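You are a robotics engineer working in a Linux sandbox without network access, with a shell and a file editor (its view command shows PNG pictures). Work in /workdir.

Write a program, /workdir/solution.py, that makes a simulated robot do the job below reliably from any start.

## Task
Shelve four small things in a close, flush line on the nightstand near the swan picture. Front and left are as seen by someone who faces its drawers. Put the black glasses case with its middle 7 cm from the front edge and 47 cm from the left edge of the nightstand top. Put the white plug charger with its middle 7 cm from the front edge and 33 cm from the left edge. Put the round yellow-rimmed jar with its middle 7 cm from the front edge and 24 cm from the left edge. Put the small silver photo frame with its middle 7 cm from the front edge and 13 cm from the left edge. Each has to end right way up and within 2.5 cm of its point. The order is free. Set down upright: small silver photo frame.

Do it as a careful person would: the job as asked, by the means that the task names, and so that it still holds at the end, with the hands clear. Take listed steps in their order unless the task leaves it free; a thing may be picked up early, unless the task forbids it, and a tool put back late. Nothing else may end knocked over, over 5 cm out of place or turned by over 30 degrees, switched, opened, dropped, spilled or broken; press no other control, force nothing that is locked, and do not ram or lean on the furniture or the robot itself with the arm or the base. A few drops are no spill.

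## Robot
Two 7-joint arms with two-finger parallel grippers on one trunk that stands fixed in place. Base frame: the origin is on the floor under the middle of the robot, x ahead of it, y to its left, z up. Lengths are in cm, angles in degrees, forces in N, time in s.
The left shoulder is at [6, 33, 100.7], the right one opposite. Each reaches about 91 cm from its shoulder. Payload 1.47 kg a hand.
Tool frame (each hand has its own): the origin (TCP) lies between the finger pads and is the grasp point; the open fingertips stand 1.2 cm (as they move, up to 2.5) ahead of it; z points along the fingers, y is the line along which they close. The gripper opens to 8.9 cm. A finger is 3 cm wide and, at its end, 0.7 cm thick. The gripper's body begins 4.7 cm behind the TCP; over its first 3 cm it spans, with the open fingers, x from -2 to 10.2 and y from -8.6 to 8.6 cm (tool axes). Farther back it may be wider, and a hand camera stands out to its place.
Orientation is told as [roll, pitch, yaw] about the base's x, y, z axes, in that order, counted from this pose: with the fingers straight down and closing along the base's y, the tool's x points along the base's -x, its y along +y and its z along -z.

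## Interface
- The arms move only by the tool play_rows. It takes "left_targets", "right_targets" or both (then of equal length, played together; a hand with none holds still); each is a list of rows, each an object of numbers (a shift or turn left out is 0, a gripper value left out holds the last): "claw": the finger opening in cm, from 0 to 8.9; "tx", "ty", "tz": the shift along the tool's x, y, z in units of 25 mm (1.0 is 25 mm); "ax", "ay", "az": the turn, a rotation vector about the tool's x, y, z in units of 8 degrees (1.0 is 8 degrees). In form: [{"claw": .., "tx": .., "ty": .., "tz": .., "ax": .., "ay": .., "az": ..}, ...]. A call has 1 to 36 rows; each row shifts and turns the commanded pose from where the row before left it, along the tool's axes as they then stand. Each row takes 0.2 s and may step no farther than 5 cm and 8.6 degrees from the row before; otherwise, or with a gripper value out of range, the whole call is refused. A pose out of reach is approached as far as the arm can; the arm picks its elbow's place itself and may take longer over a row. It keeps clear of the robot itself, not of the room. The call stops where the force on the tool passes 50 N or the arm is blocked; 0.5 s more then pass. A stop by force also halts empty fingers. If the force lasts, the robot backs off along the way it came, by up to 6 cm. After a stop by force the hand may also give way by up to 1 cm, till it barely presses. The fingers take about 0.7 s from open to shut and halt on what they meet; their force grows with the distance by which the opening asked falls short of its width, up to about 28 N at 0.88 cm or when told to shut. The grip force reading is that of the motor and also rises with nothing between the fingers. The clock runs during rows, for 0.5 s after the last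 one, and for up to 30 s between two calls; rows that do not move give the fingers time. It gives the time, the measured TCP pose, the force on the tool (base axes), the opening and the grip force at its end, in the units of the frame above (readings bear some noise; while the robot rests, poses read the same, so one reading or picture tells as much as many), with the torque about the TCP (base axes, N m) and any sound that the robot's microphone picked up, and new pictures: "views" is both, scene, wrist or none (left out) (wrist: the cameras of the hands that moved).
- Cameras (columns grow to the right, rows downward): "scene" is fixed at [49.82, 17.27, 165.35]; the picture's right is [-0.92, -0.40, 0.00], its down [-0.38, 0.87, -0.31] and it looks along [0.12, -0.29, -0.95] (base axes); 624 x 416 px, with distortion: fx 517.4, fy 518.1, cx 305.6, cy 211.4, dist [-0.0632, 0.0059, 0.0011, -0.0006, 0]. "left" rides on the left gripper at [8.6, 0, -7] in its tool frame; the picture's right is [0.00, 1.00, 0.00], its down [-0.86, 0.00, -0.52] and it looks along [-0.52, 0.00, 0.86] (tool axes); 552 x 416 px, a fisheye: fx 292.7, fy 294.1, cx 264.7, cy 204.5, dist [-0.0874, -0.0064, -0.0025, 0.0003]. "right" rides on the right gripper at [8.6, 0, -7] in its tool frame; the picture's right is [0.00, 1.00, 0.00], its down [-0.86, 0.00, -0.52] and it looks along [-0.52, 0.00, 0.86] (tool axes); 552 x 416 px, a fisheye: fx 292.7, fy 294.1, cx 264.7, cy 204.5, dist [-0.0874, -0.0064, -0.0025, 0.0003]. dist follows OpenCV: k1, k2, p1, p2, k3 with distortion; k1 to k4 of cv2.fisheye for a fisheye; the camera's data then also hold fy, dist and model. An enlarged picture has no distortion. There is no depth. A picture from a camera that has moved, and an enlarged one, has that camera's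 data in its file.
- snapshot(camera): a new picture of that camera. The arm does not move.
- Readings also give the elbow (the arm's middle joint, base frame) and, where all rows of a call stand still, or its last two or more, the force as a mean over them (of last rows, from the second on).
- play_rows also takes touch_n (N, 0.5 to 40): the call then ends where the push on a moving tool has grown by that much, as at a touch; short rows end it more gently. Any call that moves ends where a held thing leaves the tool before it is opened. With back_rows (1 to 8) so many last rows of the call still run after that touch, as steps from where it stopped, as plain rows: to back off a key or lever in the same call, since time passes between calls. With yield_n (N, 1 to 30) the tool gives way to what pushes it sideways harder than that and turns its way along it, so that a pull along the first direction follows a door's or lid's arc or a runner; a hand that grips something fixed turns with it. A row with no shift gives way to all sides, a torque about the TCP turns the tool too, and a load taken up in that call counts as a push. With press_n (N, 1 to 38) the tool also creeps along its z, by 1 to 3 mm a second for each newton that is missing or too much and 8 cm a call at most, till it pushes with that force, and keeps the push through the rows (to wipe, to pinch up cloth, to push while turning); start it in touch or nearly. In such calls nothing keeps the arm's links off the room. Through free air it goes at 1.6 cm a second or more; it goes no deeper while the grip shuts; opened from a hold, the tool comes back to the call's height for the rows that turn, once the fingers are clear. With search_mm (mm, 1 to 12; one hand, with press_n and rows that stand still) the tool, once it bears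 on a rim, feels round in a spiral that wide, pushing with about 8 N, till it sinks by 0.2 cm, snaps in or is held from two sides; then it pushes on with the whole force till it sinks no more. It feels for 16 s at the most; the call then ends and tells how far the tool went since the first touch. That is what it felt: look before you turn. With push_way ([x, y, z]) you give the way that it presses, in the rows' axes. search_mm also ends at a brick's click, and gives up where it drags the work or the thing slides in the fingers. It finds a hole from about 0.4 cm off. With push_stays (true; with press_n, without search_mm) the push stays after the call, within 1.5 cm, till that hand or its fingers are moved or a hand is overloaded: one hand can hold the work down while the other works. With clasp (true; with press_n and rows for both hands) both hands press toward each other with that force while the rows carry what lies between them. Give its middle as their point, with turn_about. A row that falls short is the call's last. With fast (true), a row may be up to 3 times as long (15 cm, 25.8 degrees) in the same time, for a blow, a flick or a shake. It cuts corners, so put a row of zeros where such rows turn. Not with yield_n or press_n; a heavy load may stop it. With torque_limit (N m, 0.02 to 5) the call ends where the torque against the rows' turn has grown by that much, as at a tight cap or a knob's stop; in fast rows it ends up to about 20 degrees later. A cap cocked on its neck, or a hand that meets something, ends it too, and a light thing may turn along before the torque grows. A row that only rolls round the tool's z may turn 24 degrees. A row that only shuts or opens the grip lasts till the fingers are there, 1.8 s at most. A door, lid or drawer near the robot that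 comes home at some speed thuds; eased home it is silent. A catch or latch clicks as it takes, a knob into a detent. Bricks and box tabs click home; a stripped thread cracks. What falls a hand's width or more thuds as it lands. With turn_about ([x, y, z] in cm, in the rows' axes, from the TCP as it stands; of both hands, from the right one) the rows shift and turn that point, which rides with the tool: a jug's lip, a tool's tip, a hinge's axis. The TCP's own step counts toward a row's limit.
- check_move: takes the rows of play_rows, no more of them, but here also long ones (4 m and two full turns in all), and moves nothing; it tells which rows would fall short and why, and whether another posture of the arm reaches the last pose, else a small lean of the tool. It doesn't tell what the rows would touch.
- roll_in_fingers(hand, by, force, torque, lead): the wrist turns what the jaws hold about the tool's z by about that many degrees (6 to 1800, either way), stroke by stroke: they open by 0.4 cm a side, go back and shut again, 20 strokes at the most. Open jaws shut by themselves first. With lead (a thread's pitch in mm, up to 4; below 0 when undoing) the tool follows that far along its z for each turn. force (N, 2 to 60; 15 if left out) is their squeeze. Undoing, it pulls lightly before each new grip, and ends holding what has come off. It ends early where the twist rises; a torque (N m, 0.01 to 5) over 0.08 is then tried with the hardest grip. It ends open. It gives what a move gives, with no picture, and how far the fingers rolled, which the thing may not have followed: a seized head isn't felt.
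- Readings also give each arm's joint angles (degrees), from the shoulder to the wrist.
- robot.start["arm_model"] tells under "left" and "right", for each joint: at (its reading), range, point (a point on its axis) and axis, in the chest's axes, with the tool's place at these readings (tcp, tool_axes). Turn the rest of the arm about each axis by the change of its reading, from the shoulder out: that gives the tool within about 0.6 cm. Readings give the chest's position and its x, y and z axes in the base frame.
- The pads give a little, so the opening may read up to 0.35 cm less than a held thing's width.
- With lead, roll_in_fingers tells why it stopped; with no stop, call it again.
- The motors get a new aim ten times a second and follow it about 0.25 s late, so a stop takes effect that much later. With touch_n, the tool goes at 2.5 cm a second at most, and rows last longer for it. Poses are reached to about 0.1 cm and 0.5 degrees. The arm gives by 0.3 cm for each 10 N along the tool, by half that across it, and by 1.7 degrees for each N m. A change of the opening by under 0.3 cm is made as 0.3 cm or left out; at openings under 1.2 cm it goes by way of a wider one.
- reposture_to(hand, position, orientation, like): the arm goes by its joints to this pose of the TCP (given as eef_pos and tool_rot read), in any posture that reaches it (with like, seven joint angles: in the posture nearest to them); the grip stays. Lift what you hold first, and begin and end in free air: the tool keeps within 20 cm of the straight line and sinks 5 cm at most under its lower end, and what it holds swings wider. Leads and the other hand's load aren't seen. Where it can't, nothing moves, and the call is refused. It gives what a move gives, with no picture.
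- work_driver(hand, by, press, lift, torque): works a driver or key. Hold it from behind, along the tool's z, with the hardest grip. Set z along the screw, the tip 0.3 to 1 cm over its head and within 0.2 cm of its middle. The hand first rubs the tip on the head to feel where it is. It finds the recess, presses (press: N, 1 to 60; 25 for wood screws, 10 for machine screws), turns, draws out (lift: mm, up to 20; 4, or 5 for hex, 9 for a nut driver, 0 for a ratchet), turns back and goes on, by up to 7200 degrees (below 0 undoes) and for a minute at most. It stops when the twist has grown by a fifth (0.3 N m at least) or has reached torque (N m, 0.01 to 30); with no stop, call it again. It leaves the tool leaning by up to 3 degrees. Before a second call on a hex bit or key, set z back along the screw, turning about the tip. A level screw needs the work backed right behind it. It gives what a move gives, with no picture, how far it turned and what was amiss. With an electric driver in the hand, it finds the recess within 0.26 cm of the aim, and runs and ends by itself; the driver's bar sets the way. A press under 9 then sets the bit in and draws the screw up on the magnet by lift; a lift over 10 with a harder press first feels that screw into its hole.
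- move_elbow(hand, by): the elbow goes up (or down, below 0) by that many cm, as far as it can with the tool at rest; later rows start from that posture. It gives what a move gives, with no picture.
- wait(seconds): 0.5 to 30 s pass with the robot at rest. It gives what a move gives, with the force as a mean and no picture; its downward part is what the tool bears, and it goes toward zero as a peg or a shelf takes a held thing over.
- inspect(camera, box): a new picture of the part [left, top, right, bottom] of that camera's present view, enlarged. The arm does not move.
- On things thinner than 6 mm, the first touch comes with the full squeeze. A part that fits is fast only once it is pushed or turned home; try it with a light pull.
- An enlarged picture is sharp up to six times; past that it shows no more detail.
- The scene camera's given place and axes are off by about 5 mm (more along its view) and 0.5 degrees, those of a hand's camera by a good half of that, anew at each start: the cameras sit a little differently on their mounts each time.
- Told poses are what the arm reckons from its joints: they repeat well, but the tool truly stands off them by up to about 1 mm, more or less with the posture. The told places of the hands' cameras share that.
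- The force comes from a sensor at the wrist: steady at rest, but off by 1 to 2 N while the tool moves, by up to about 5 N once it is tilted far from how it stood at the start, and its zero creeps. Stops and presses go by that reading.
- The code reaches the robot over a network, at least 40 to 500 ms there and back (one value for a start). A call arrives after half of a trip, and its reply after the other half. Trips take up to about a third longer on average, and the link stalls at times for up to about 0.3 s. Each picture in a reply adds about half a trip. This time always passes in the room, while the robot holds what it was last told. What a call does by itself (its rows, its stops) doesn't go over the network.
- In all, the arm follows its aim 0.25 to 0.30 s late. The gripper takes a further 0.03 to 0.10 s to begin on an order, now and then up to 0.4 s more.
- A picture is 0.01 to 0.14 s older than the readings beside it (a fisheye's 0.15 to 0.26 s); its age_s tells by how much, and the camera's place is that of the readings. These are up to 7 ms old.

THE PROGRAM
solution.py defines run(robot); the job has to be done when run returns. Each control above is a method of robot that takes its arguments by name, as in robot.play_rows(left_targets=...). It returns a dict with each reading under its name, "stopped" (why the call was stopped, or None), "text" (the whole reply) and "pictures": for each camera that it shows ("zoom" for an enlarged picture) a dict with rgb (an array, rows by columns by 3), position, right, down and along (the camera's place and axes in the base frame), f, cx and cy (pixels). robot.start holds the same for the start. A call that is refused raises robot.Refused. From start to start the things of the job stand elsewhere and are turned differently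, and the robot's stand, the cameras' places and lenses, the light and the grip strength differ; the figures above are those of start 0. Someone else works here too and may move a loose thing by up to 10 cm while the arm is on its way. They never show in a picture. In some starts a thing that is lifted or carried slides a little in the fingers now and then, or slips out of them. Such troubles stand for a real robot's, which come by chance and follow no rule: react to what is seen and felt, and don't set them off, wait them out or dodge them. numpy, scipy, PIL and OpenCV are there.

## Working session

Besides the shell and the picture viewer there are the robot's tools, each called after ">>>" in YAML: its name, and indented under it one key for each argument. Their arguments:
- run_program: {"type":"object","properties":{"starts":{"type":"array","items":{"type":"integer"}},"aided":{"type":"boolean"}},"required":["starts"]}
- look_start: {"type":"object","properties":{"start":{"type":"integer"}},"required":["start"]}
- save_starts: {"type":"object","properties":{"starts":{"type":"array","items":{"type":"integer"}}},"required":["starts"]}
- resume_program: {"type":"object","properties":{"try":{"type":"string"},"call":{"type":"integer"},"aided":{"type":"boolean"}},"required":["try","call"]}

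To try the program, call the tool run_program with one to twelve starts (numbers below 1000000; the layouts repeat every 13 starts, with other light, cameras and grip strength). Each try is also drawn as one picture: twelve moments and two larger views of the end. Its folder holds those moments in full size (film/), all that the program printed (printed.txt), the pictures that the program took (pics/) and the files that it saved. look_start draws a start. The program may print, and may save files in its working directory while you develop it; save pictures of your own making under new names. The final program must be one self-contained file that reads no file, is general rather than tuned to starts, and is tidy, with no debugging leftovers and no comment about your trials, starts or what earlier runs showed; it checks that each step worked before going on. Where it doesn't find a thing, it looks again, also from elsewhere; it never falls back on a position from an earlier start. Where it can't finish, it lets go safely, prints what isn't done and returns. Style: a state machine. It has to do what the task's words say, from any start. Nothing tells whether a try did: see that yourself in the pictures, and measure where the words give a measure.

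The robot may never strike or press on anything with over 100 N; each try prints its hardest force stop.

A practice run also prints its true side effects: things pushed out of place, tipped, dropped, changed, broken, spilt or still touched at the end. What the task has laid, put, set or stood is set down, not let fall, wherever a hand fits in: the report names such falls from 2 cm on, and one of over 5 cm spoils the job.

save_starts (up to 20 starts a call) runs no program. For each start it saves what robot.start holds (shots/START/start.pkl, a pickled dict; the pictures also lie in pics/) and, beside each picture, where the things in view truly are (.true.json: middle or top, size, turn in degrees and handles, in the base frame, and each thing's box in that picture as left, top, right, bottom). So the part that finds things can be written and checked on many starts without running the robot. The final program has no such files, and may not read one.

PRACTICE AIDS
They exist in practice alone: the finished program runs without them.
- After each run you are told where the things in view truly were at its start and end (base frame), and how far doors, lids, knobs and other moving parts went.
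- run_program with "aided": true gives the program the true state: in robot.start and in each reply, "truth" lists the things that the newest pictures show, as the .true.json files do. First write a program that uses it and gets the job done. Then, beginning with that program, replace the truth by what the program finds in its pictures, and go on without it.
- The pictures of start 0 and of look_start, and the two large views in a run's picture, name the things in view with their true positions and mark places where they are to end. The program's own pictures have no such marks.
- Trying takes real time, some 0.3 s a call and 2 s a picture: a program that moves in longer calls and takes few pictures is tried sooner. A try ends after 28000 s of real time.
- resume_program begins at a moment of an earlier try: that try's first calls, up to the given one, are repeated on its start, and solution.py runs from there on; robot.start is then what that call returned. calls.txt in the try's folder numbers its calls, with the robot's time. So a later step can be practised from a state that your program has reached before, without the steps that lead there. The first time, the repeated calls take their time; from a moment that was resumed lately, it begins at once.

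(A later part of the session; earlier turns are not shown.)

View /workdir/dev/v.png

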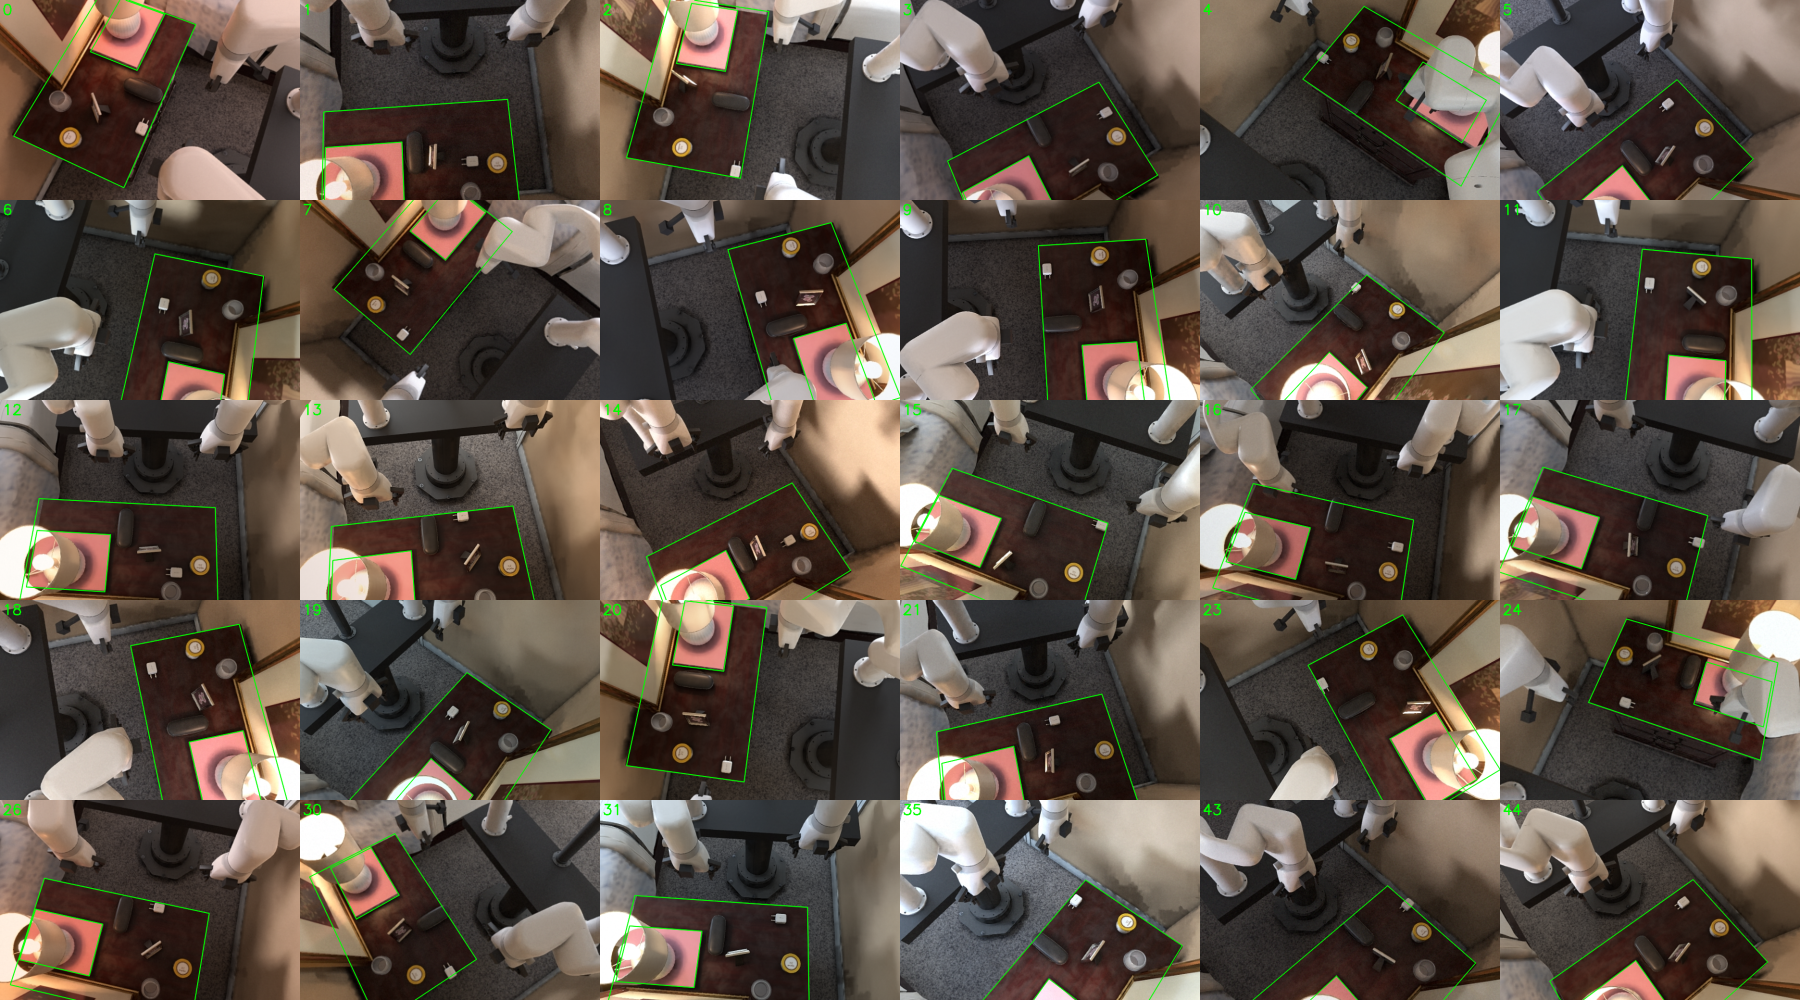

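```bash
cd /workdir/dev; cat build.sh; cat src/a_geometry.py src/b_things.py
```

```text
#!/bin/bash
# build.sh final | rec | truth
cd /workdir; cat dev/src/[a-f]*.py > solution.py
case $1 in rec) echo "USE_TRUTH=False" >> solution.py; cat dev/rec.py >> solution.py;; truth) echo "USE_TRUTH=True" >> solution.py; cat dev/rec.py >> solution.py;; esac
python3 -c "import ast;ast.parse(open('solution.py').read())"
"""Lines up four small things along the front edge of a nightstand.

A state machine surveys the top with the hand cameras, plans one move at a time
against a model of the room and the arms, carries it out with checks at each
step and surveys again, until every thing is seen upright on its point.

Lengths are in cm and angles in degrees. A pose is a 4 x 4 matrix in the base
frame. A stance is the tool's (x, y, z, yaw, lean about x, lean about y); its yaw
is not wrapped, so that it also tells which way round the wrist turns.
"""
import collections
import copy
import itertools
from dataclasses import dataclass, field

import cv2
import numpy as np
from scipy.spatial.transform import Rotation

# ------------------------------------------------------------------ geometry

FINGERS_DOWN = np.diag([-1.0, 1.0, -1.0])


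def unit(vectors):
    return vectors / np.maximum(np.linalg.norm(vectors, axis=-1, keepdims=True), 1e-9)


def wrap(angle, period=360.0):
    return (angle + period / 2) % period - period / 2


def spread(low, high, count):
    """The middles of so many equal parts of a range."""
    return low + (np.arange(count) + 0.5) * (high - low) / max(count, 1)


def rotation(vectors):
    """Matrices of rotation vectors that are given in degrees."""
    vectors = np.asarray(vectors, float)
    flat = Rotation.from_rotvec(vectors.reshape(-1, 3), degrees=True).as_matrix()
    return flat.reshape(vectors.shape[:-1] + (3, 3))


def about(axis, angles):
    """Rotations about axis number 0, 1 or 2."""
    return rotation(np.multiply.outer(angles, np.eye(3)[axis]))


def pose_of(position=(0, 0, 0), turn=np.eye(3)):
    position, turn = np.asarray(position, float), np.asarray(turn, float)
    pose = np.zeros(np.broadcast_shapes(position.shape[:-1], turn.shape[:-2]) + (4, 4))
    pose[..., :3, :3], pose[..., :3, 3], pose[..., 3, 3] = turn, position, 1
    return pose


def carry(pose, points):
    """Points that ride on the pose, in the frame that the pose is given in."""
    return points @ np.swapaxes(pose[..., :3, :3], -1, -2) + pose[..., None, :3, 3]


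def apart(first, second):
    return np.linalg.norm(first[..., :2, 3] - second[..., :2, 3], axis=-1)


def lean_of(turn):
    """How far the fingers point away from straight down."""
    return np.degrees(np.arccos(np.clip(-turn[..., 2, 2], -1, 1)))


def stance_pose(stance):
    stance = np.asarray(stance, float)
    lean = rotation(stance[..., [4, 5, 3]] * [1, 1, 0])
    return pose_of(stance[..., :3], about(2, stance[..., 3]) @ lean @ FINGERS_DOWN)


def stance_of(pose):
    turn = (pose[..., :3, :3] @ FINGERS_DOWN).reshape(-1, 3, 3)
    quat = Rotation.from_matrix(turn).as_quat()
    yaw = np.degrees(2 * np.arctan2(quat[:, 2], quat[:, 3])) % 360
    lean = Rotation.from_matrix(about(2, -yaw) @ turn).as_rotvec(degrees=True)
    angles = np.c_[yaw, lean[:, :2]].reshape(pose.shape[:-2] + (3,))
    return np.concatenate([pose[..., :3, 3], angles], -1)


def raised(stance, height):
    return stance + np.multiply.outer(height, np.eye(6)[2])


def backed(stance, distance):
    """The stance drawn back along the fingers."""
    shift = -distance * stance_pose(stance)[..., :3, 2]
    return stance + np.concatenate([shift, 0 * shift], -1)


def path_through(stances, step=2.0, turn=5.0):
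    """Stances at small steps along straight legs."""
    path = [np.asarray(stances[0], float)[None]]
    for start, end in zip(stances, stances[1:]):
        change = np.subtract(end, start)
        count = max(np.linalg.norm(change[:3]) / step, np.linalg.norm(change[3:]) / turn)
        if count > 1e-6:
            path.append(np.linspace(start, end, int(np.ceil(count)) + 1)[1:])
    return np.concatenate(path)


@dataclass
class Block:
    """A box whose upright corners are rounded by `corner`, and all edges by `edge`."""
    size: tuple
    pose: np.ndarray = field(default_factory=pose_of)
    corner: float = 0.0
    edge: float = 0.0

    def moved(self, pose):
        return Block(self.size, pose @ self.pose, self.corner, self.edge)

    def core(self):
        return np.divide(self.size, 2) - [self.corner, self.corner, self.edge]

    def distance(self, points):
        pose = self.pose.astype(points.dtype)
        x, y, z = np.moveaxis(np.abs((points - pose[:3, 3]) @ pose[:3, :3]), -1, 0)
        a, b, c = self.core().tolist()
        flat = self._outside(x - a, y - b) - (self.corner - self.edge)
        return self._outside(flat, z - c) - self.edge

    @staticmethod
    def _outside(a, b):
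        return (np.sqrt(np.maximum(a, 0) ** 2 + np.maximum(b, 0) ** 2)
                + np.minimum(np.maximum(a, b), 0))

    def rim(self, count=16):
        """Points and outward directions round the block's waist, in its own frame."""
        angles = np.linspace(0, 2 * np.pi, count, endpoint=False) + np.pi / count
        outward = np.c_[np.cos(angles), np.sin(angles), 0 * angles]
        return np.sign(outward) * self.core() + outward * self.corner, outward

    def outline(self, sides, run):
        """Points and outward directions along those sides of the waist, in runs of so many."""
        points, outward = [], []
        for side in sides:
            far, half = np.roll(self.core()[:2], side)
            along = spread(-half, half, run * (2 + int(half))) if half else []
            bend = spread(0, np.pi / 2, run * int(self.corner + 0.7))
            ways = np.array([(1, 0, 0)] * len(along) + [(np.cos(a), np.sin(a), 0) for a in bend])
            cores = np.array([(far, y, 0) for y in along] + [(far, half, 0)] * len(bend))
            points.append((cores + self.corner * ways) @ about(2, 90 * side).T)
            outward.append(ways @ about(2, 90 * side).T)
        return np.concatenate(points), np.concatenate(outward)

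    def skin(self):
        """Points whose convex hull is the block."""
        waist, outward = self.rim(32 if self.corner > 1 else 12 if self.corner else 4)
        rings = []
        for angle in np.radians([5, 22, 40, 60, 90] if self.edge else [90]):
            ring = waist - outward * self.edge * (1 - np.cos(angle))
            height = self.core()[2] + self.edge * np.sin(angle)
            rings += [ring + [0, 0, height], ring - [0, 0, height]]
        return carry(self.pose, np.concatenate(rings))

    def balls(self):
        """Balls (x, y, z, radius) that line the block from within."""
        radius = min(min(self.size) / 2, max(self.edge, 1.0))
        waist, outward = self.rim(12 if self.corner > radius else 4)
        ring = waist - outward * radius if self.corner > radius else (
            np.sign(outward) * (np.divide(self.size, 2) - radius))
        stances = np.c_[ring, 0 * ring][list(range(len(ring))) + [0]]
        ring = path_through(stances, step=max(1.6, radius))[1:, :3]
        reach = self.size[2] / 2 - radius
        heights = np.linspace(-reach, reach, int(reach) + 1 + (reach > 0.1))
        centres = carry(self.pose, np.concatenate([ring + [0, 0, z] for z in heights]))
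        return np.c_[centres, np.full(len(centres), radius)]


def drum(diameter, height, middle):
    return Block((diameter, diameter, height), pose_of(middle), corner=diameter / 2)


def gap(centres, radii, obstacles):
    """The least room between sets of balls and obstacles given as (block, berth)."""
    centres = centres.astype(np.float32)
    least = np.full(centres.shape[:-2], 99.0)
    for block, berth in obstacles:
        least = np.minimum(least, (block.distance(centres) - radii).min(-1) - berth)
    return least


def riding_gap(poses, balls, obstacles):
    return gap(carry(poses, balls[..., :3]), balls[..., 3], obstacles)


# ------------------------------------------------------- the things, the room

TOP_HEIGHT, TOP_DEPTH, TOP_WIDTH = 72.0, 46.0, 74.0
FULLY_OPEN = 8.9


@dataclass
class Hold:
    """A way to pinch a thing, in the thing's frame; the hand may swing about `across`."""
    spot: tuple          # lies midway between the pads
    across: tuple        # the line along which the fingers close
    width: float
    depth: float         # how far the fingertips may go past the spot
    entries: tuple       # choices of (opening, shift along `across`, twist, cost); the closing
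                         # fingers push the thing by that shift and turn it by that twist
    cost: float = 0.0


@dataclass(eq=False)
class Thing:
    """A rigid thing; its frame lies in its middle, with z up when it is right way up."""
    name: str
    blocks: list
    holds: list = ()
    point: tuple = ()    # where it belongs: from the front edge, from the left edge
    facings: tuple = ()  # choices of (yaw on the nightstand, cost) at that point
    berth: float = 0.0   # extra room that the hands leave it

    def __post_init__(self):
        self.skin = np.concatenate([block.skin() for block in self.blocks])
        self.balls = np.concatenate([block.balls() for block in self.blocks])

    def resting(self, x, y, turn):
        """Its pose on the top with that turn."""
        lowest = (self.skin @ np.swapaxes(turn, -1, -2))[..., 2].min(-1)
        return pose_of(np.stack(np.broadcast_arrays(x, y, TOP_HEIGHT - lowest), -1), turn)

    def obstacles(self, pose):
        return [(block.moved(pose), self.berth) for block in self.blocks]


def both_ways(opening, shift, twist, cost):
    return (opening, shift, twist, cost), (opening, -shift, -twist, cost)


def yaw_costs(cost_of):
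    return tuple((yaw, cost_of(yaw)) for yaw in range(-180, 180, 15))


# The photo frame's plate leans back on a strut: x across, y up the plate, z out of its face.
PLATE = pose_of((0, -1.41, 0), about(0, 78))
STRUT = pose_of((0, 1.12, -2.12), about(0, 115.5))

CASE = Thing(
    "glasses case", [Block((15.8, 6.0, 4.0), corner=2.9, edge=1.5), Block((4.0, 8.0, 0.4))],
    [Hold((x, 0, 0), (0, 1, 0), 5.9, 1.5,
          ((8.9, 0, 0, 0), (8.0, 0, 0, 1), *both_ways(7.4, 0.4, 0, 2.5)), 2 * (abs(x) - 4.8))
     for x in (-4.8, 4.8, -6.0, 6.0)]
    + [Hold((0, 0, 0), (0, 1, 0), 6.95, 1.5, ((8.9, 0, 0, 0),), 1)],
    point=(7, 47), facings=((90, 0), (-90, 0)))
CHARGER = Thing(
    "plug charger",
    [Block((4.4, 3.6, 2.4), pose_of((-0.95, 0, 0)), corner=0.8, edge=0.35),
     Block((1.9, 0.4, 0.4), pose_of((2.15, 0.93, 0))),
     Block((1.9, 0.4, 0.4), pose_of((2.15, -0.93, 0)))],
    [Hold((-0.95, 0, 0), (0, 1, 0), 3.6, 0.8,
          ((6.5, 0, 0, 0), (5.2, 0, 0, 1), *both_ways(7.0, 0, 25, 4))),
     Hold((0, 0, 0), (1, 0, 0), 6.2, 0.8, ((8.6, 0, 0, 0), (7.6, 0, 0, 1)), 5)],
    point=(7, 33), facings=yaw_costs(lambda yaw: abs(wrap(yaw - 90, 180)) / 20))
JAR = Thing(
    "jar", [drum(7.2, 1.0, (0, 0, 2.15)), drum(6.4, 4.3, (0, 0, -0.5))],
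    [Hold((0, 0, 2.15), about(2, yaw)[0], 7.2, 2.8, ((8.9, 0, 0, 0),))
     for yaw in range(0, 180, 20)],
    point=(7, 24), facings=yaw_costs(lambda yaw: 0))
FRAME = Thing(
    "photo frame", [Block((8.5, 11.5, 0.8), PLATE), Block((2.6, 7.8, 0.4), STRUT)],
    [Hold(carry(PLATE, np.array([[x, 5.2, 0]]))[0], PLATE[:3, 2], 0.8, 2.8,
          ((4.6, 0, 0, 0), (3.2, 0, 0, 1.5), *both_ways(5.2, 0, 18, 3), *both_ways(6.2, 0, 35, 7)),
          abs(x))
     for x in (0, -2.2, 2.2)],
    point=(7, 13), facings=yaw_costs(lambda yaw: abs(wrap(yaw + 90)) / 25), berth=0.4)
POT = Thing("glass pot", [Block((7.1, 7.1, 7.5), corner=3.55, edge=1.8)], berth=0.6)
ALBUM = Thing("album", [Block((21.0, 29.0, 3.0))])

JOB = (CASE, CHARGER, JAR, FRAME)


def is_upright(pose):
    return pose[2, 2] > 0.96


def yaw_of(pose):
    return np.degrees(np.arctan2(pose[1, 0], pose[0, 0]))


@dataclass
class Room:
    """What is known: the top's front left corner (x to the back) and the things' poses."""
    corner: np.ndarray
    poses: dict = field(default_factory=dict)

    def spot(self, from_front, from_left, height=0.0):
        local = np.stack(np.broadcast_arrays(from_front, -from_left, height), -1)
        return local @ self.corner[:3, :3].T + self.corner[:3, 3]

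    def measure(self, position):
        """How far a position lies from the front edge and from the left edge."""
        local = (position - self.corner[:3, 3]) @ self.corner[:3, :3]
        return local[..., 0], -local[..., 1]

    def miss(self, thing):
        return np.hypot(*np.subtract(self.measure(self.poses[thing.name][:3, 3]), thing.point))

    def top(self):
        slab = Block((TOP_DEPTH, TOP_WIDTH, 20), pose_of((TOP_DEPTH / 2, -TOP_WIDTH / 2, -10)))
        return [(slab.moved(self.corner), 0.0)]

    def obstacles(self, but=None):
        """All that stands on and round the top; the lamp stands on the album."""
        album = self.poses[ALBUM.name]
        walls = [Block((10, 200, 200), pose_of((52, 0, 0))),
                 Block((200, 10, 200), pose_of((0, 41, 0))),
                 Block((10, 48, 100), pose_of((46.7, -45.5, 49), about(1, 6)))]
        lamp = [drum(12.0, 18, (2, 0, 10)), drum(17.6, 19, (2, 0, 27))]
        found = [(block.moved(self.corner), 0.8) for block in walls]
        found += [(block.moved(album), 1.0) for block in lamp]
        for thing in JOB + (POT, ALBUM):
            if thing is not but and thing.name in self.poses:
                found += thing.obstacles(self.poses[thing.name])
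        return found
```

```bash
cd /workdir/dev; cat src/c_arm.py src/d_see.py
```

```text
# ------------------------------------------------------------ hands and arms

HANDS = ("left", "right")
CAMERA_SPOT = np.array([8.6, 0.0, -7.0])


def fingertip(opening):
    """How far the fingertips stand ahead of the TCP; their linkage swings them forward."""
    return np.sqrt(5.5 ** 2 - (3.55 - (FULLY_OPEN - opening) / 2) ** 2) - 3.0


FINGER_BALLS = np.array(    # x, y from the pad's face, z from the tip, radius
    [(x, 0.35, z, 0.35) for x in (-1.15, 0, 1.15) for z in (-0.35, -1.1)]
    + [(x, 0.6, z, 0.6) for x in (-0.9, 0.9) for z in (-2.1, -3.1, -4.1)]
    + [(-0.6, 0.9, -5.4, 1.0), (0.6, 0.9, -5.4, 1.0), (0, 2.0, -7.0, 1.2), (0, 3.1, -8.5, 1.2)])
PALM_BALLS = np.array(
    [(x, y, -5.6, 0.9) for x in (-1.1, 1.1) for y in (-4.5, -2.2, 0, 2.2, 4.5)]
    + [(0, y, -8.2, 2.8) for y in (-3.0, 0, 3.0)]
    + [(0, -2, -12, 3.6), (0, 2, -12, 3.6), (0, 0, -16, 4.3), (0, 4.3, -16.5, 1.3),
       (0, 0, -20, 4.3), (0, 0, -25, 4.5), (-4.4, 0, -9.6, 2.3), (-4.4, 0, -12, 2.3),
       (5, 0, -11.3, 1.0), (7, 0, -9.8, 1.0), (8.9, 0, -7.8, 2.4)])


def hand_balls(opening):
    """Balls that make up the hand at these openings, in the tool's frame."""
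    opening = np.asarray(opening, float)[..., None, None]
    finger = FINGER_BALLS + opening / 2 * np.eye(4)[1] + fingertip(opening) * np.eye(4)[2]
    palm = np.broadcast_to(PALM_BALLS, finger.shape[:-2] + PALM_BALLS.shape)
    return np.concatenate([finger, finger * [1, -1, 1, 1], palm], -2)


class Arm:
    """Foretells an arm's postures: it follows the tool with the least joint motion."""
    LIMB_RADII = np.array([6.5, 6.5, 7.0, 5.5, 5.0, 5.0, 5.0, 5.0, 5.0, 4.5])

    def __init__(self, hand, start):
        model = start["arm_model"][hand]
        chest = pose_of(start["chest position"], np.transpose(start["chest axes"]))
        self.hand = hand
        self.zero = np.array(model["at"])
        self.low, self.high = np.transpose(model["range"])
        self.points = carry(chest, np.array(model["point"]))
        self.axes = unit(np.array(model["axis"]) @ chest[:3, :3].T)
        tool_turn = Rotation.from_matrix(np.transpose(model["tool_axes"])).as_matrix()
        self.tool = chest @ pose_of(model["tcp"], tool_turn)
        self.shoulder = self.points[0]
        self.park = np.r_[self.shoulder + [30, -np.sign(self.shoulder[1]) * 5, 3], 180, 0, 0]
        elbow_up = np.array([0.0, -30, 0, 135, 0, 75, 0])
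        self.park_joints = self.follow(elbow_up, np.tile(self.park, (12, 1)))[0][-1]

    def frames(self, joints):
        """The joints' points and axes and the tool's pose at these joint angles."""
        turns = rotation((joints - self.zero)[..., None] * self.axes)
        shifts = self.points - (turns @ self.points[..., None])[..., 0]
        steps = pose_of(shifts, turns)
        chain = [steps[..., 0, :, :]]
        for joint in range(1, 7):
            chain.append(chain[-1] @ steps[..., joint, :, :])
        chain = np.stack(chain, -3)
        points = (chain[..., :3, :3] @ self.points[..., None])[..., 0] + chain[..., :3, 3]
        axes = (chain[..., :3, :3] @ self.axes[..., None])[..., 0]
        return points, axes, chain[..., 6, :, :] @ self.tool

    def follow(self, joints, paths):
        """Joint angles along paths of stances, and where the tool keeps to them."""
        postures, kept = [], []
        for aim in np.moveaxis(stance_pose(paths), -3, 0):
            for _ in range(3):
                points, axes, tool = self.frames(joints)
                shift = aim[..., :3, 3] - tool[..., :3, 3]
                turn = np.cross(tool[..., :3, :3], aim[..., :3, :3], axis=-2).sum(-1) / 2
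                levers = np.cross(axes, tool[..., None, :3, 3] - points)
                rates = np.concatenate([levers / 100, axes], -1)
                error = np.concatenate([shift / 100, turn], -1)[..., None]
                damped = np.swapaxes(rates, -1, -2) @ rates + 1e-4 * np.eye(6)
                change = np.degrees(rates @ np.linalg.solve(damped, error))[..., 0]
                joints = joints + np.clip(change, -30, 30)
            postures.append(joints)
            kept.append(np.linalg.norm(error[..., 0], axis=-1) < 0.004)
        return np.stack(postures, -2), np.stack(kept, -1)

    def limb_centres(self, joints):
        points, axes, _ = self.frames(joints)
        elbow, wrist = points[..., 3, :], points[..., 4, :]
        forearm = unit(wrist - elbow)
        return np.stack(
            [(self.shoulder + elbow) / 2, points[..., 2, :], elbow]
            + [wrist - forearm * back for back in (24, 16, 8, 0)]
            + [wrist + axes[..., 5, :] * side for side in (-4, 4)]
            + [(wrist + points[..., 6, :]) / 2], -2)

    def strain(self, joints, obstacles):
        """A cost that grows near joint limits, full stretch, a straight wrist and obstacles."""
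        spare = np.minimum(joints - self.low, self.high - joints).min(-1)
        room = gap(self.limb_centres(joints), self.LIMB_RADII, obstacles)
        return (penalty(spare, 7, 25, 2) + penalty(joints[..., 3], 38, 65, 4)
                + penalty(room, 0.8, 5, 6)
                + np.maximum(0, 12 - np.abs(joints[..., 5])) / 6
                + np.maximum(0, np.abs(joints[..., 4]) - 70) / 15)

    def wound(self, stances):
        """The stances with the winding of the yaw that keeps the wrist in its range."""
        offset = stances[..., :2] - self.shoulder[:2]
        middle = 180 + np.degrees(np.arctan2(offset[..., 1], offset[..., 0]))
        stances = stances.copy()
        stances[..., 3] = middle + wrap(stances[..., 3] - middle)
        return stances

    def add_reach_cost(self, costs, stances, obstacles):
        """The costs plus the strain at the stances, when reached from the parking place."""
        costs, free = costs.copy(), np.isfinite(costs)
        if free.any():
            paths = np.linspace(self.park, stances[free], 7, axis=1)[:, [*range(1, 7), 6]]
            joints, kept = self.follow(np.tile(self.park_joints, (len(paths), 1)), paths)
            costs[free] += np.where(kept[:, -1], self.strain(joints[:, -1], obstacles), np.inf)
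        return costs

    def trace(self, joints, path, obstacles):
        """The worst strain along a path of small steps, and the posture at its end."""
        postures, kept = self.follow(joints, path)
        if not kept[1:].all() or np.abs(np.diff(postures, axis=0)).max(initial=0) > 16:
            return np.inf, postures[-1]
        strain = self.strain(postures, obstacles)
        return strain[np.isfinite(strain).argmax():].max(), postures[-1]


def penalty(value, least, ample, weight):
    """Nothing from `ample` on, `weight` at `least` and infinite below that."""
    return np.where(value < least, np.inf, weight * (np.maximum(ample - value, 0) / (ample - least)) ** 2)


# -------------------------------------------------------------------- seeing

ABSENT = 0.3    # an edge with less contrast than this counts against a pose
SHARP = 0.15    # how far to each side of a sharp edge its shades are compared


class View:
    """An enlarged picture as logarithms of lightness, redness and yellowness."""
    BLURS = np.array([0.7, 1.2, 2.0, 3.4, 5.6])

    def __init__(self, picture):
        lens = np.array([[picture["f"], 0, picture["cx"]], [0, picture["f"], picture["cy"]],
                         [0, 0, 1]])
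        self.f, self.eye = picture["f"], np.array(picture["position"], np.float32)
        self.matrix = np.float32(lens @ [picture[axis] for axis in ("right", "down", "along")])
        mixes = np.float32([[1 / 3, 1 / 3, 1 / 3], [1, -1, 0], [0, 1, -1]])
        shades = np.log(picture["rgb"].astype(np.float32) + 5) @ mixes.T
        self.shades = [cv2.GaussianBlur(shades, (0, 0), blur) for blur in self.BLURS]
        self.cover = np.zeros(shades.shape[:2], np.float32)   # heights of what is accounted for

    def project(self, points):
        rays = (points.astype(np.float32) - self.eye) @ self.matrix.T
        return rays[..., :2] / np.maximum(rays[..., 2:], 0.01)

    def covered(self, blocks, height=None):
        """This view with blocks that hide whatever is lower than they are."""
        view = copy.copy(self)
        for points in (block.skin() for block in blocks):
            ahead = points[(points - self.eye) @ self.matrix[2] > 0.5]
            if len(ahead):
                mask = np.zeros(self.cover.shape, np.float32)
                hull = cv2.convexHull(np.rint(self.project(ahead)).astype(np.int32))
                cv2.fillConvexPoly(mask, hull, height or float(points[:, 2].max()))
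                view.cover = np.maximum(view.cover, mask)
        return view

    def steps(self, inner, outer, reach):
        """By how much the shades at the inner points exceed the outer, and where both show."""
        blur = 0.55 * reach * self.f / np.linalg.norm(inner[len(inner) // 2].mean(0) - self.eye)
        shades = self.shades[np.abs(np.log(self.BLURS / blur)).argmin()]
        found, shown = [], True
        for points in (inner, outer):
            pixels = self.project(points)
            found.append(cv2.remap(shades, pixels, None, cv2.INTER_LINEAR))
            cover = cv2.remap(self.cover, pixels, None, cv2.INTER_NEAREST, borderValue=999)
            shown = shown & (cover < points[..., 2])
        return found[0] - found[1], shown


# Cues: each turns the steps in shade across an outline into a contrast, of which 1 is clear.

def lighter(light, red, yellow):
    return light / 0.7


def whiter(light, red, yellow):
    return light - red


def yellower(light, red, yellow):
    return yellow / 0.5


def greyer(light, red, yellow):
    return -red / 0.2


def greyer_or_shaded(light, red, yellow):
    return np.maximum(-red / 0.15, np.abs(light) / 0.5)


def wooden(light, red, yellow):
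    return (red - light / 4) / 0.35


def different(light, red, yellow):
    return np.sqrt((light / 0.3) ** 2 + (red / 0.15) ** 2 + (yellow / 0.2) ** 2)


@dataclass
class Patch:
    """A part of a thing whose outline shows with the contrast that its cue gives."""
    block: Block
    cue: callable
    sides: tuple = (0, 1, 2, 3)   # those that count: +x, +y, -x, -y
    face: bool = False            # it lies on a surface, and shows only toward its z
    behind: Block = None          # a part of the same thing that may hide it
    run: int = 1                  # so many neighbouring points are averaged against the grain

    def __post_init__(self):
        self.waist, self.outward = np.float32(self.block.outline(self.sides, self.run))

    def contrast(self, poses, view, reach):
        """The contrast across points of the outline at these poses, and which points show."""
        block, up = self.block, np.float32([0, 0, 1])
        frames = np.float32(poses @ block.pose)
        rays = self.waist - (view.eye - frames[:, None, :3, 3]) @ frames[:, :3, :3]
        slope = -(rays * self.outward).sum(-1) / np.where(rays[..., 2] == 0, 1, rays[..., 2])
        normals = unit(self.outward + slope[..., None] * up)
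        edge = (self.waist + block.edge * (normals - self.outward)
                + float(block.core()[2]) * np.sign(slope)[..., None] * up)
        inward = min(reach, min(block.size[:2]) / 2)
        if self.behind:
            view = view.covered([self.behind.moved(poses[0])])
        steps, shown = view.steps(carry(frames, edge - inward * normals),
                                  carry(frames, edge + reach * normals), reach)
        if self.face:
            shown &= unit(rays)[..., 2] < -0.15
        steps = steps.reshape(len(poses), -1, self.run, 3).mean(2)
        shown = shown.reshape(len(poses), -1, self.run).all(2)
        return np.maximum(self.cue(*np.moveaxis(steps, -1, 0)), 0), shown

    def evidence(self, poses, view, reach, ceiling=1.0):
        """From 1 where all of the outline shows clearly to below 0 where it is missing."""
        contrast, shown = self.contrast(poses, view, reach)
        contrast = ceiling * np.tanh(contrast / ceiling)
        return ((contrast - ABSENT) * shown).mean(-1) / (1 - ABSENT)


def lattice(*ranges):
    """All points with coordinates from these (low, high, step) ranges."""
    axes = [spread(low, high, max(1, round((high - low) / step))) for low, high, step in ranges]
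    return np.stack(np.meshgrid(*axes), -1).reshape(-1, len(axes))


def finger_block(opening, side, size):
    """A block that begins at a finger's tip and at its pad's face."""
    middle = (0, side * (opening + size[2]) / 2, fingertip(opening) - size[1] / 2)
    return Block(size, pose_of(middle, about(0, 90)), corner=0.2)


def camera_error(view, tool, opening):
    """How far a hand's camera sits off its told place, as its view of the fingers shows."""
    patches = [Patch(finger_block(opening, side, (3.12, 3.2, 0.62)), different, sides=(0, 1, 2))
               for side in (-1, 1)]
    best = np.zeros(3)
    for span, step in (((0.9, 0.9, 1.5), 0.1), ((0.1, 0.1, 0.1), 0.025)):
        shifts = best + lattice(*[(-half, half, step) for half in span])
        scores = sum(patch.evidence(tool @ pose_of(shifts), view, 0.05 + step / 2.5)
                     for patch in patches) / 2 - 0.03 * (shifts ** 2).sum(1)
        best = shifts[scores.argmax()]
    return -best, scores.max()


Sighting = collections.namedtuple("Sighting", "pose score lead")


@dataclass
class Aspect:
    """How a thing looks when it rests in one attitude. The first patch is searched for; the
    others tell which way round the thing lies. A place is that patch's x, y and yaw."""
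    lying: np.ndarray
    patches: list
    grain: float           # of the search

    def __post_init__(self):
        block = self.patches[0].block
        self.lying = pose_of(-(self.lying @ block.pose)[:3, 3] * [1, 1, 0]) @ self.lying
        is_round = block.core()[:2].max() == 0
        self.swing = 0 if is_round else np.degrees(2 / max(block.size[:2]))   # degrees per cm

    def pose(self, place):
        return pose_of(place * [1, 1, 0], about(2, place[..., 2])) @ self.lying

    def place(self, pose):
        shift = pose @ np.linalg.inv(self.lying)
        return np.r_[shift[:2, 3], yaw_of(shift)]

    def candidates(self, spots, yaws, views, count):
        """The likeliest places at these spots and in this range of yaws, apart from each other."""
        places = np.stack([np.c_[spots, np.full(len(spots), yaw)]
                           for yaw, in lattice((*yaws, 1.3 * self.grain * self.swing or 360))])
        scores = np.concatenate([
            sum(self.patches[0].evidence(poses, view, self.grain) for view in views)
            for poses in self.pose(places)])
        places, found = places.reshape(-1, 3), []
        for _ in range(count):
            found.append(places[scores.argmax()])
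            scores[np.linalg.norm(places[:, :2] - found[-1][:2], axis=1) < 3] = -np.inf
        return found

    def around(self, place, span, step):
        turn_step = step if self.swing else 2 * span
        return place + lattice(*[(-span, span, step)] * 2, (-span, span, turn_step)) * [
            1, 1, self.swing]

    def fit(self, place, views):
        """The place nearby at which the outline fits the views best."""
        for share in (1, 1, 0.5, 0.5, 0.25):
            step = share * self.grain / 2
            places = self.around(place, 1.5 * step, step)
            place = places[sum(self.patches[0].evidence(self.pose(places), view, step + 0.2, 2.5)
                               for view in views).argmax()]
        return place

    def polish(self, place, views):
        """The same by the sharp edges alone, which shading and shadows do not mislead."""
        sharp = Patch(self.patches[0].block, different, self.patches[0].sides, run=5)
        for span, step in ((0.9, 0.16), (0.125, 0.05)):
            places = self.around(place, span, step)
            poses = self.pose(places)
            place = places[sum(sharp.evidence(poses, view, SHARP, 4.0)
                               + self.patches[0].evidence(poses, view, 0.25, 2.5) / 2
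                               for view in views).argmax()]
        return place

    def sighting(self, place, views):
        """What the views say for the place, and for the better way round there."""
        ways = self.pose(place + [[0, 0, 0], [0, 0, 180]])
        scores = np.array([[[patch.evidence(way[None], view, 0.3)[0] for view in views]
                            for patch in self.patches] for way in ways]).mean(-1)
        details = scores[:, 1:].sum(1)
        return Sighting(ways[details.argmax()], scores[0, 0] + details.max() / 2,
                        np.ptp(details) if self.patches[1:] else np.inf)

    def search(self, spots, views, yaws=(0, 180), count=3):
        sightings = [self.sighting(self.polish(self.fit(place, views), views), views)
                     for place in self.candidates(spots, yaws, views, count)]
        return sorted(sightings, key=lambda sighting: -sighting.score)


def standing(thing):
    return thing.resting(0, 0, np.eye(3))


def on_plate(size, spot, tilt=0):
    return Block(size, PLATE @ pose_of(spot, about(0, tilt)))


TOP = Aspect(pose_of((0, 0, TOP_HEIGHT)), [
    Patch(Block((TOP_DEPTH, TOP_WIDTH, 0), pose_of((TOP_DEPTH / 2 - 0.1, -TOP_WIDTH / 2 - 0.5, 0))),
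          wooden, sides=(1, 2))], 1.5)
ASPECTS = {
    ALBUM: [Aspect(standing(ALBUM), [Patch(Block((21, 29, 0), pose_of((0, 0, 1.5))), lighter, sides=(1, 2))], 1.2)],
    JAR: [Aspect(standing(JAR), [Patch(JAR.blocks[0], yellower)], 0.7)],
    POT: [Aspect(standing(POT), [Patch(POT.blocks[0], whiter)], 0.7)],
    FRAME: [Aspect(standing(FRAME), [
        Patch(on_plate((8.5, 0.85, 0.6), (0, 5.45, 0), -90), whiter),
        Patch(on_plate((8.5, 1.0, 0), (0, -5.25, 0.4)), whiter, sides=(1, 3), face=True),
        Patch(Block((2.9, 5.0, 0.3), STRUT @ pose_of((0, -1.4, 0))), greyer, sides=(0, 2, 3),
              behind=FRAME.blocks[0])], 0.55)],
    CHARGER: [Aspect(standing(CHARGER), [Patch(CHARGER.blocks[0], whiter)] + [
        Patch(Block((1.4, 0.3, 0.3), pose_of((2.3, y, 0))), whiter, sides=(1, 3))
        for y in (-0.93, 0.93)], 0.7)],
    CASE: [Aspect(standing(CASE), [Patch(CASE.blocks[0], greyer_or_shaded)], 0.9)],
}
```

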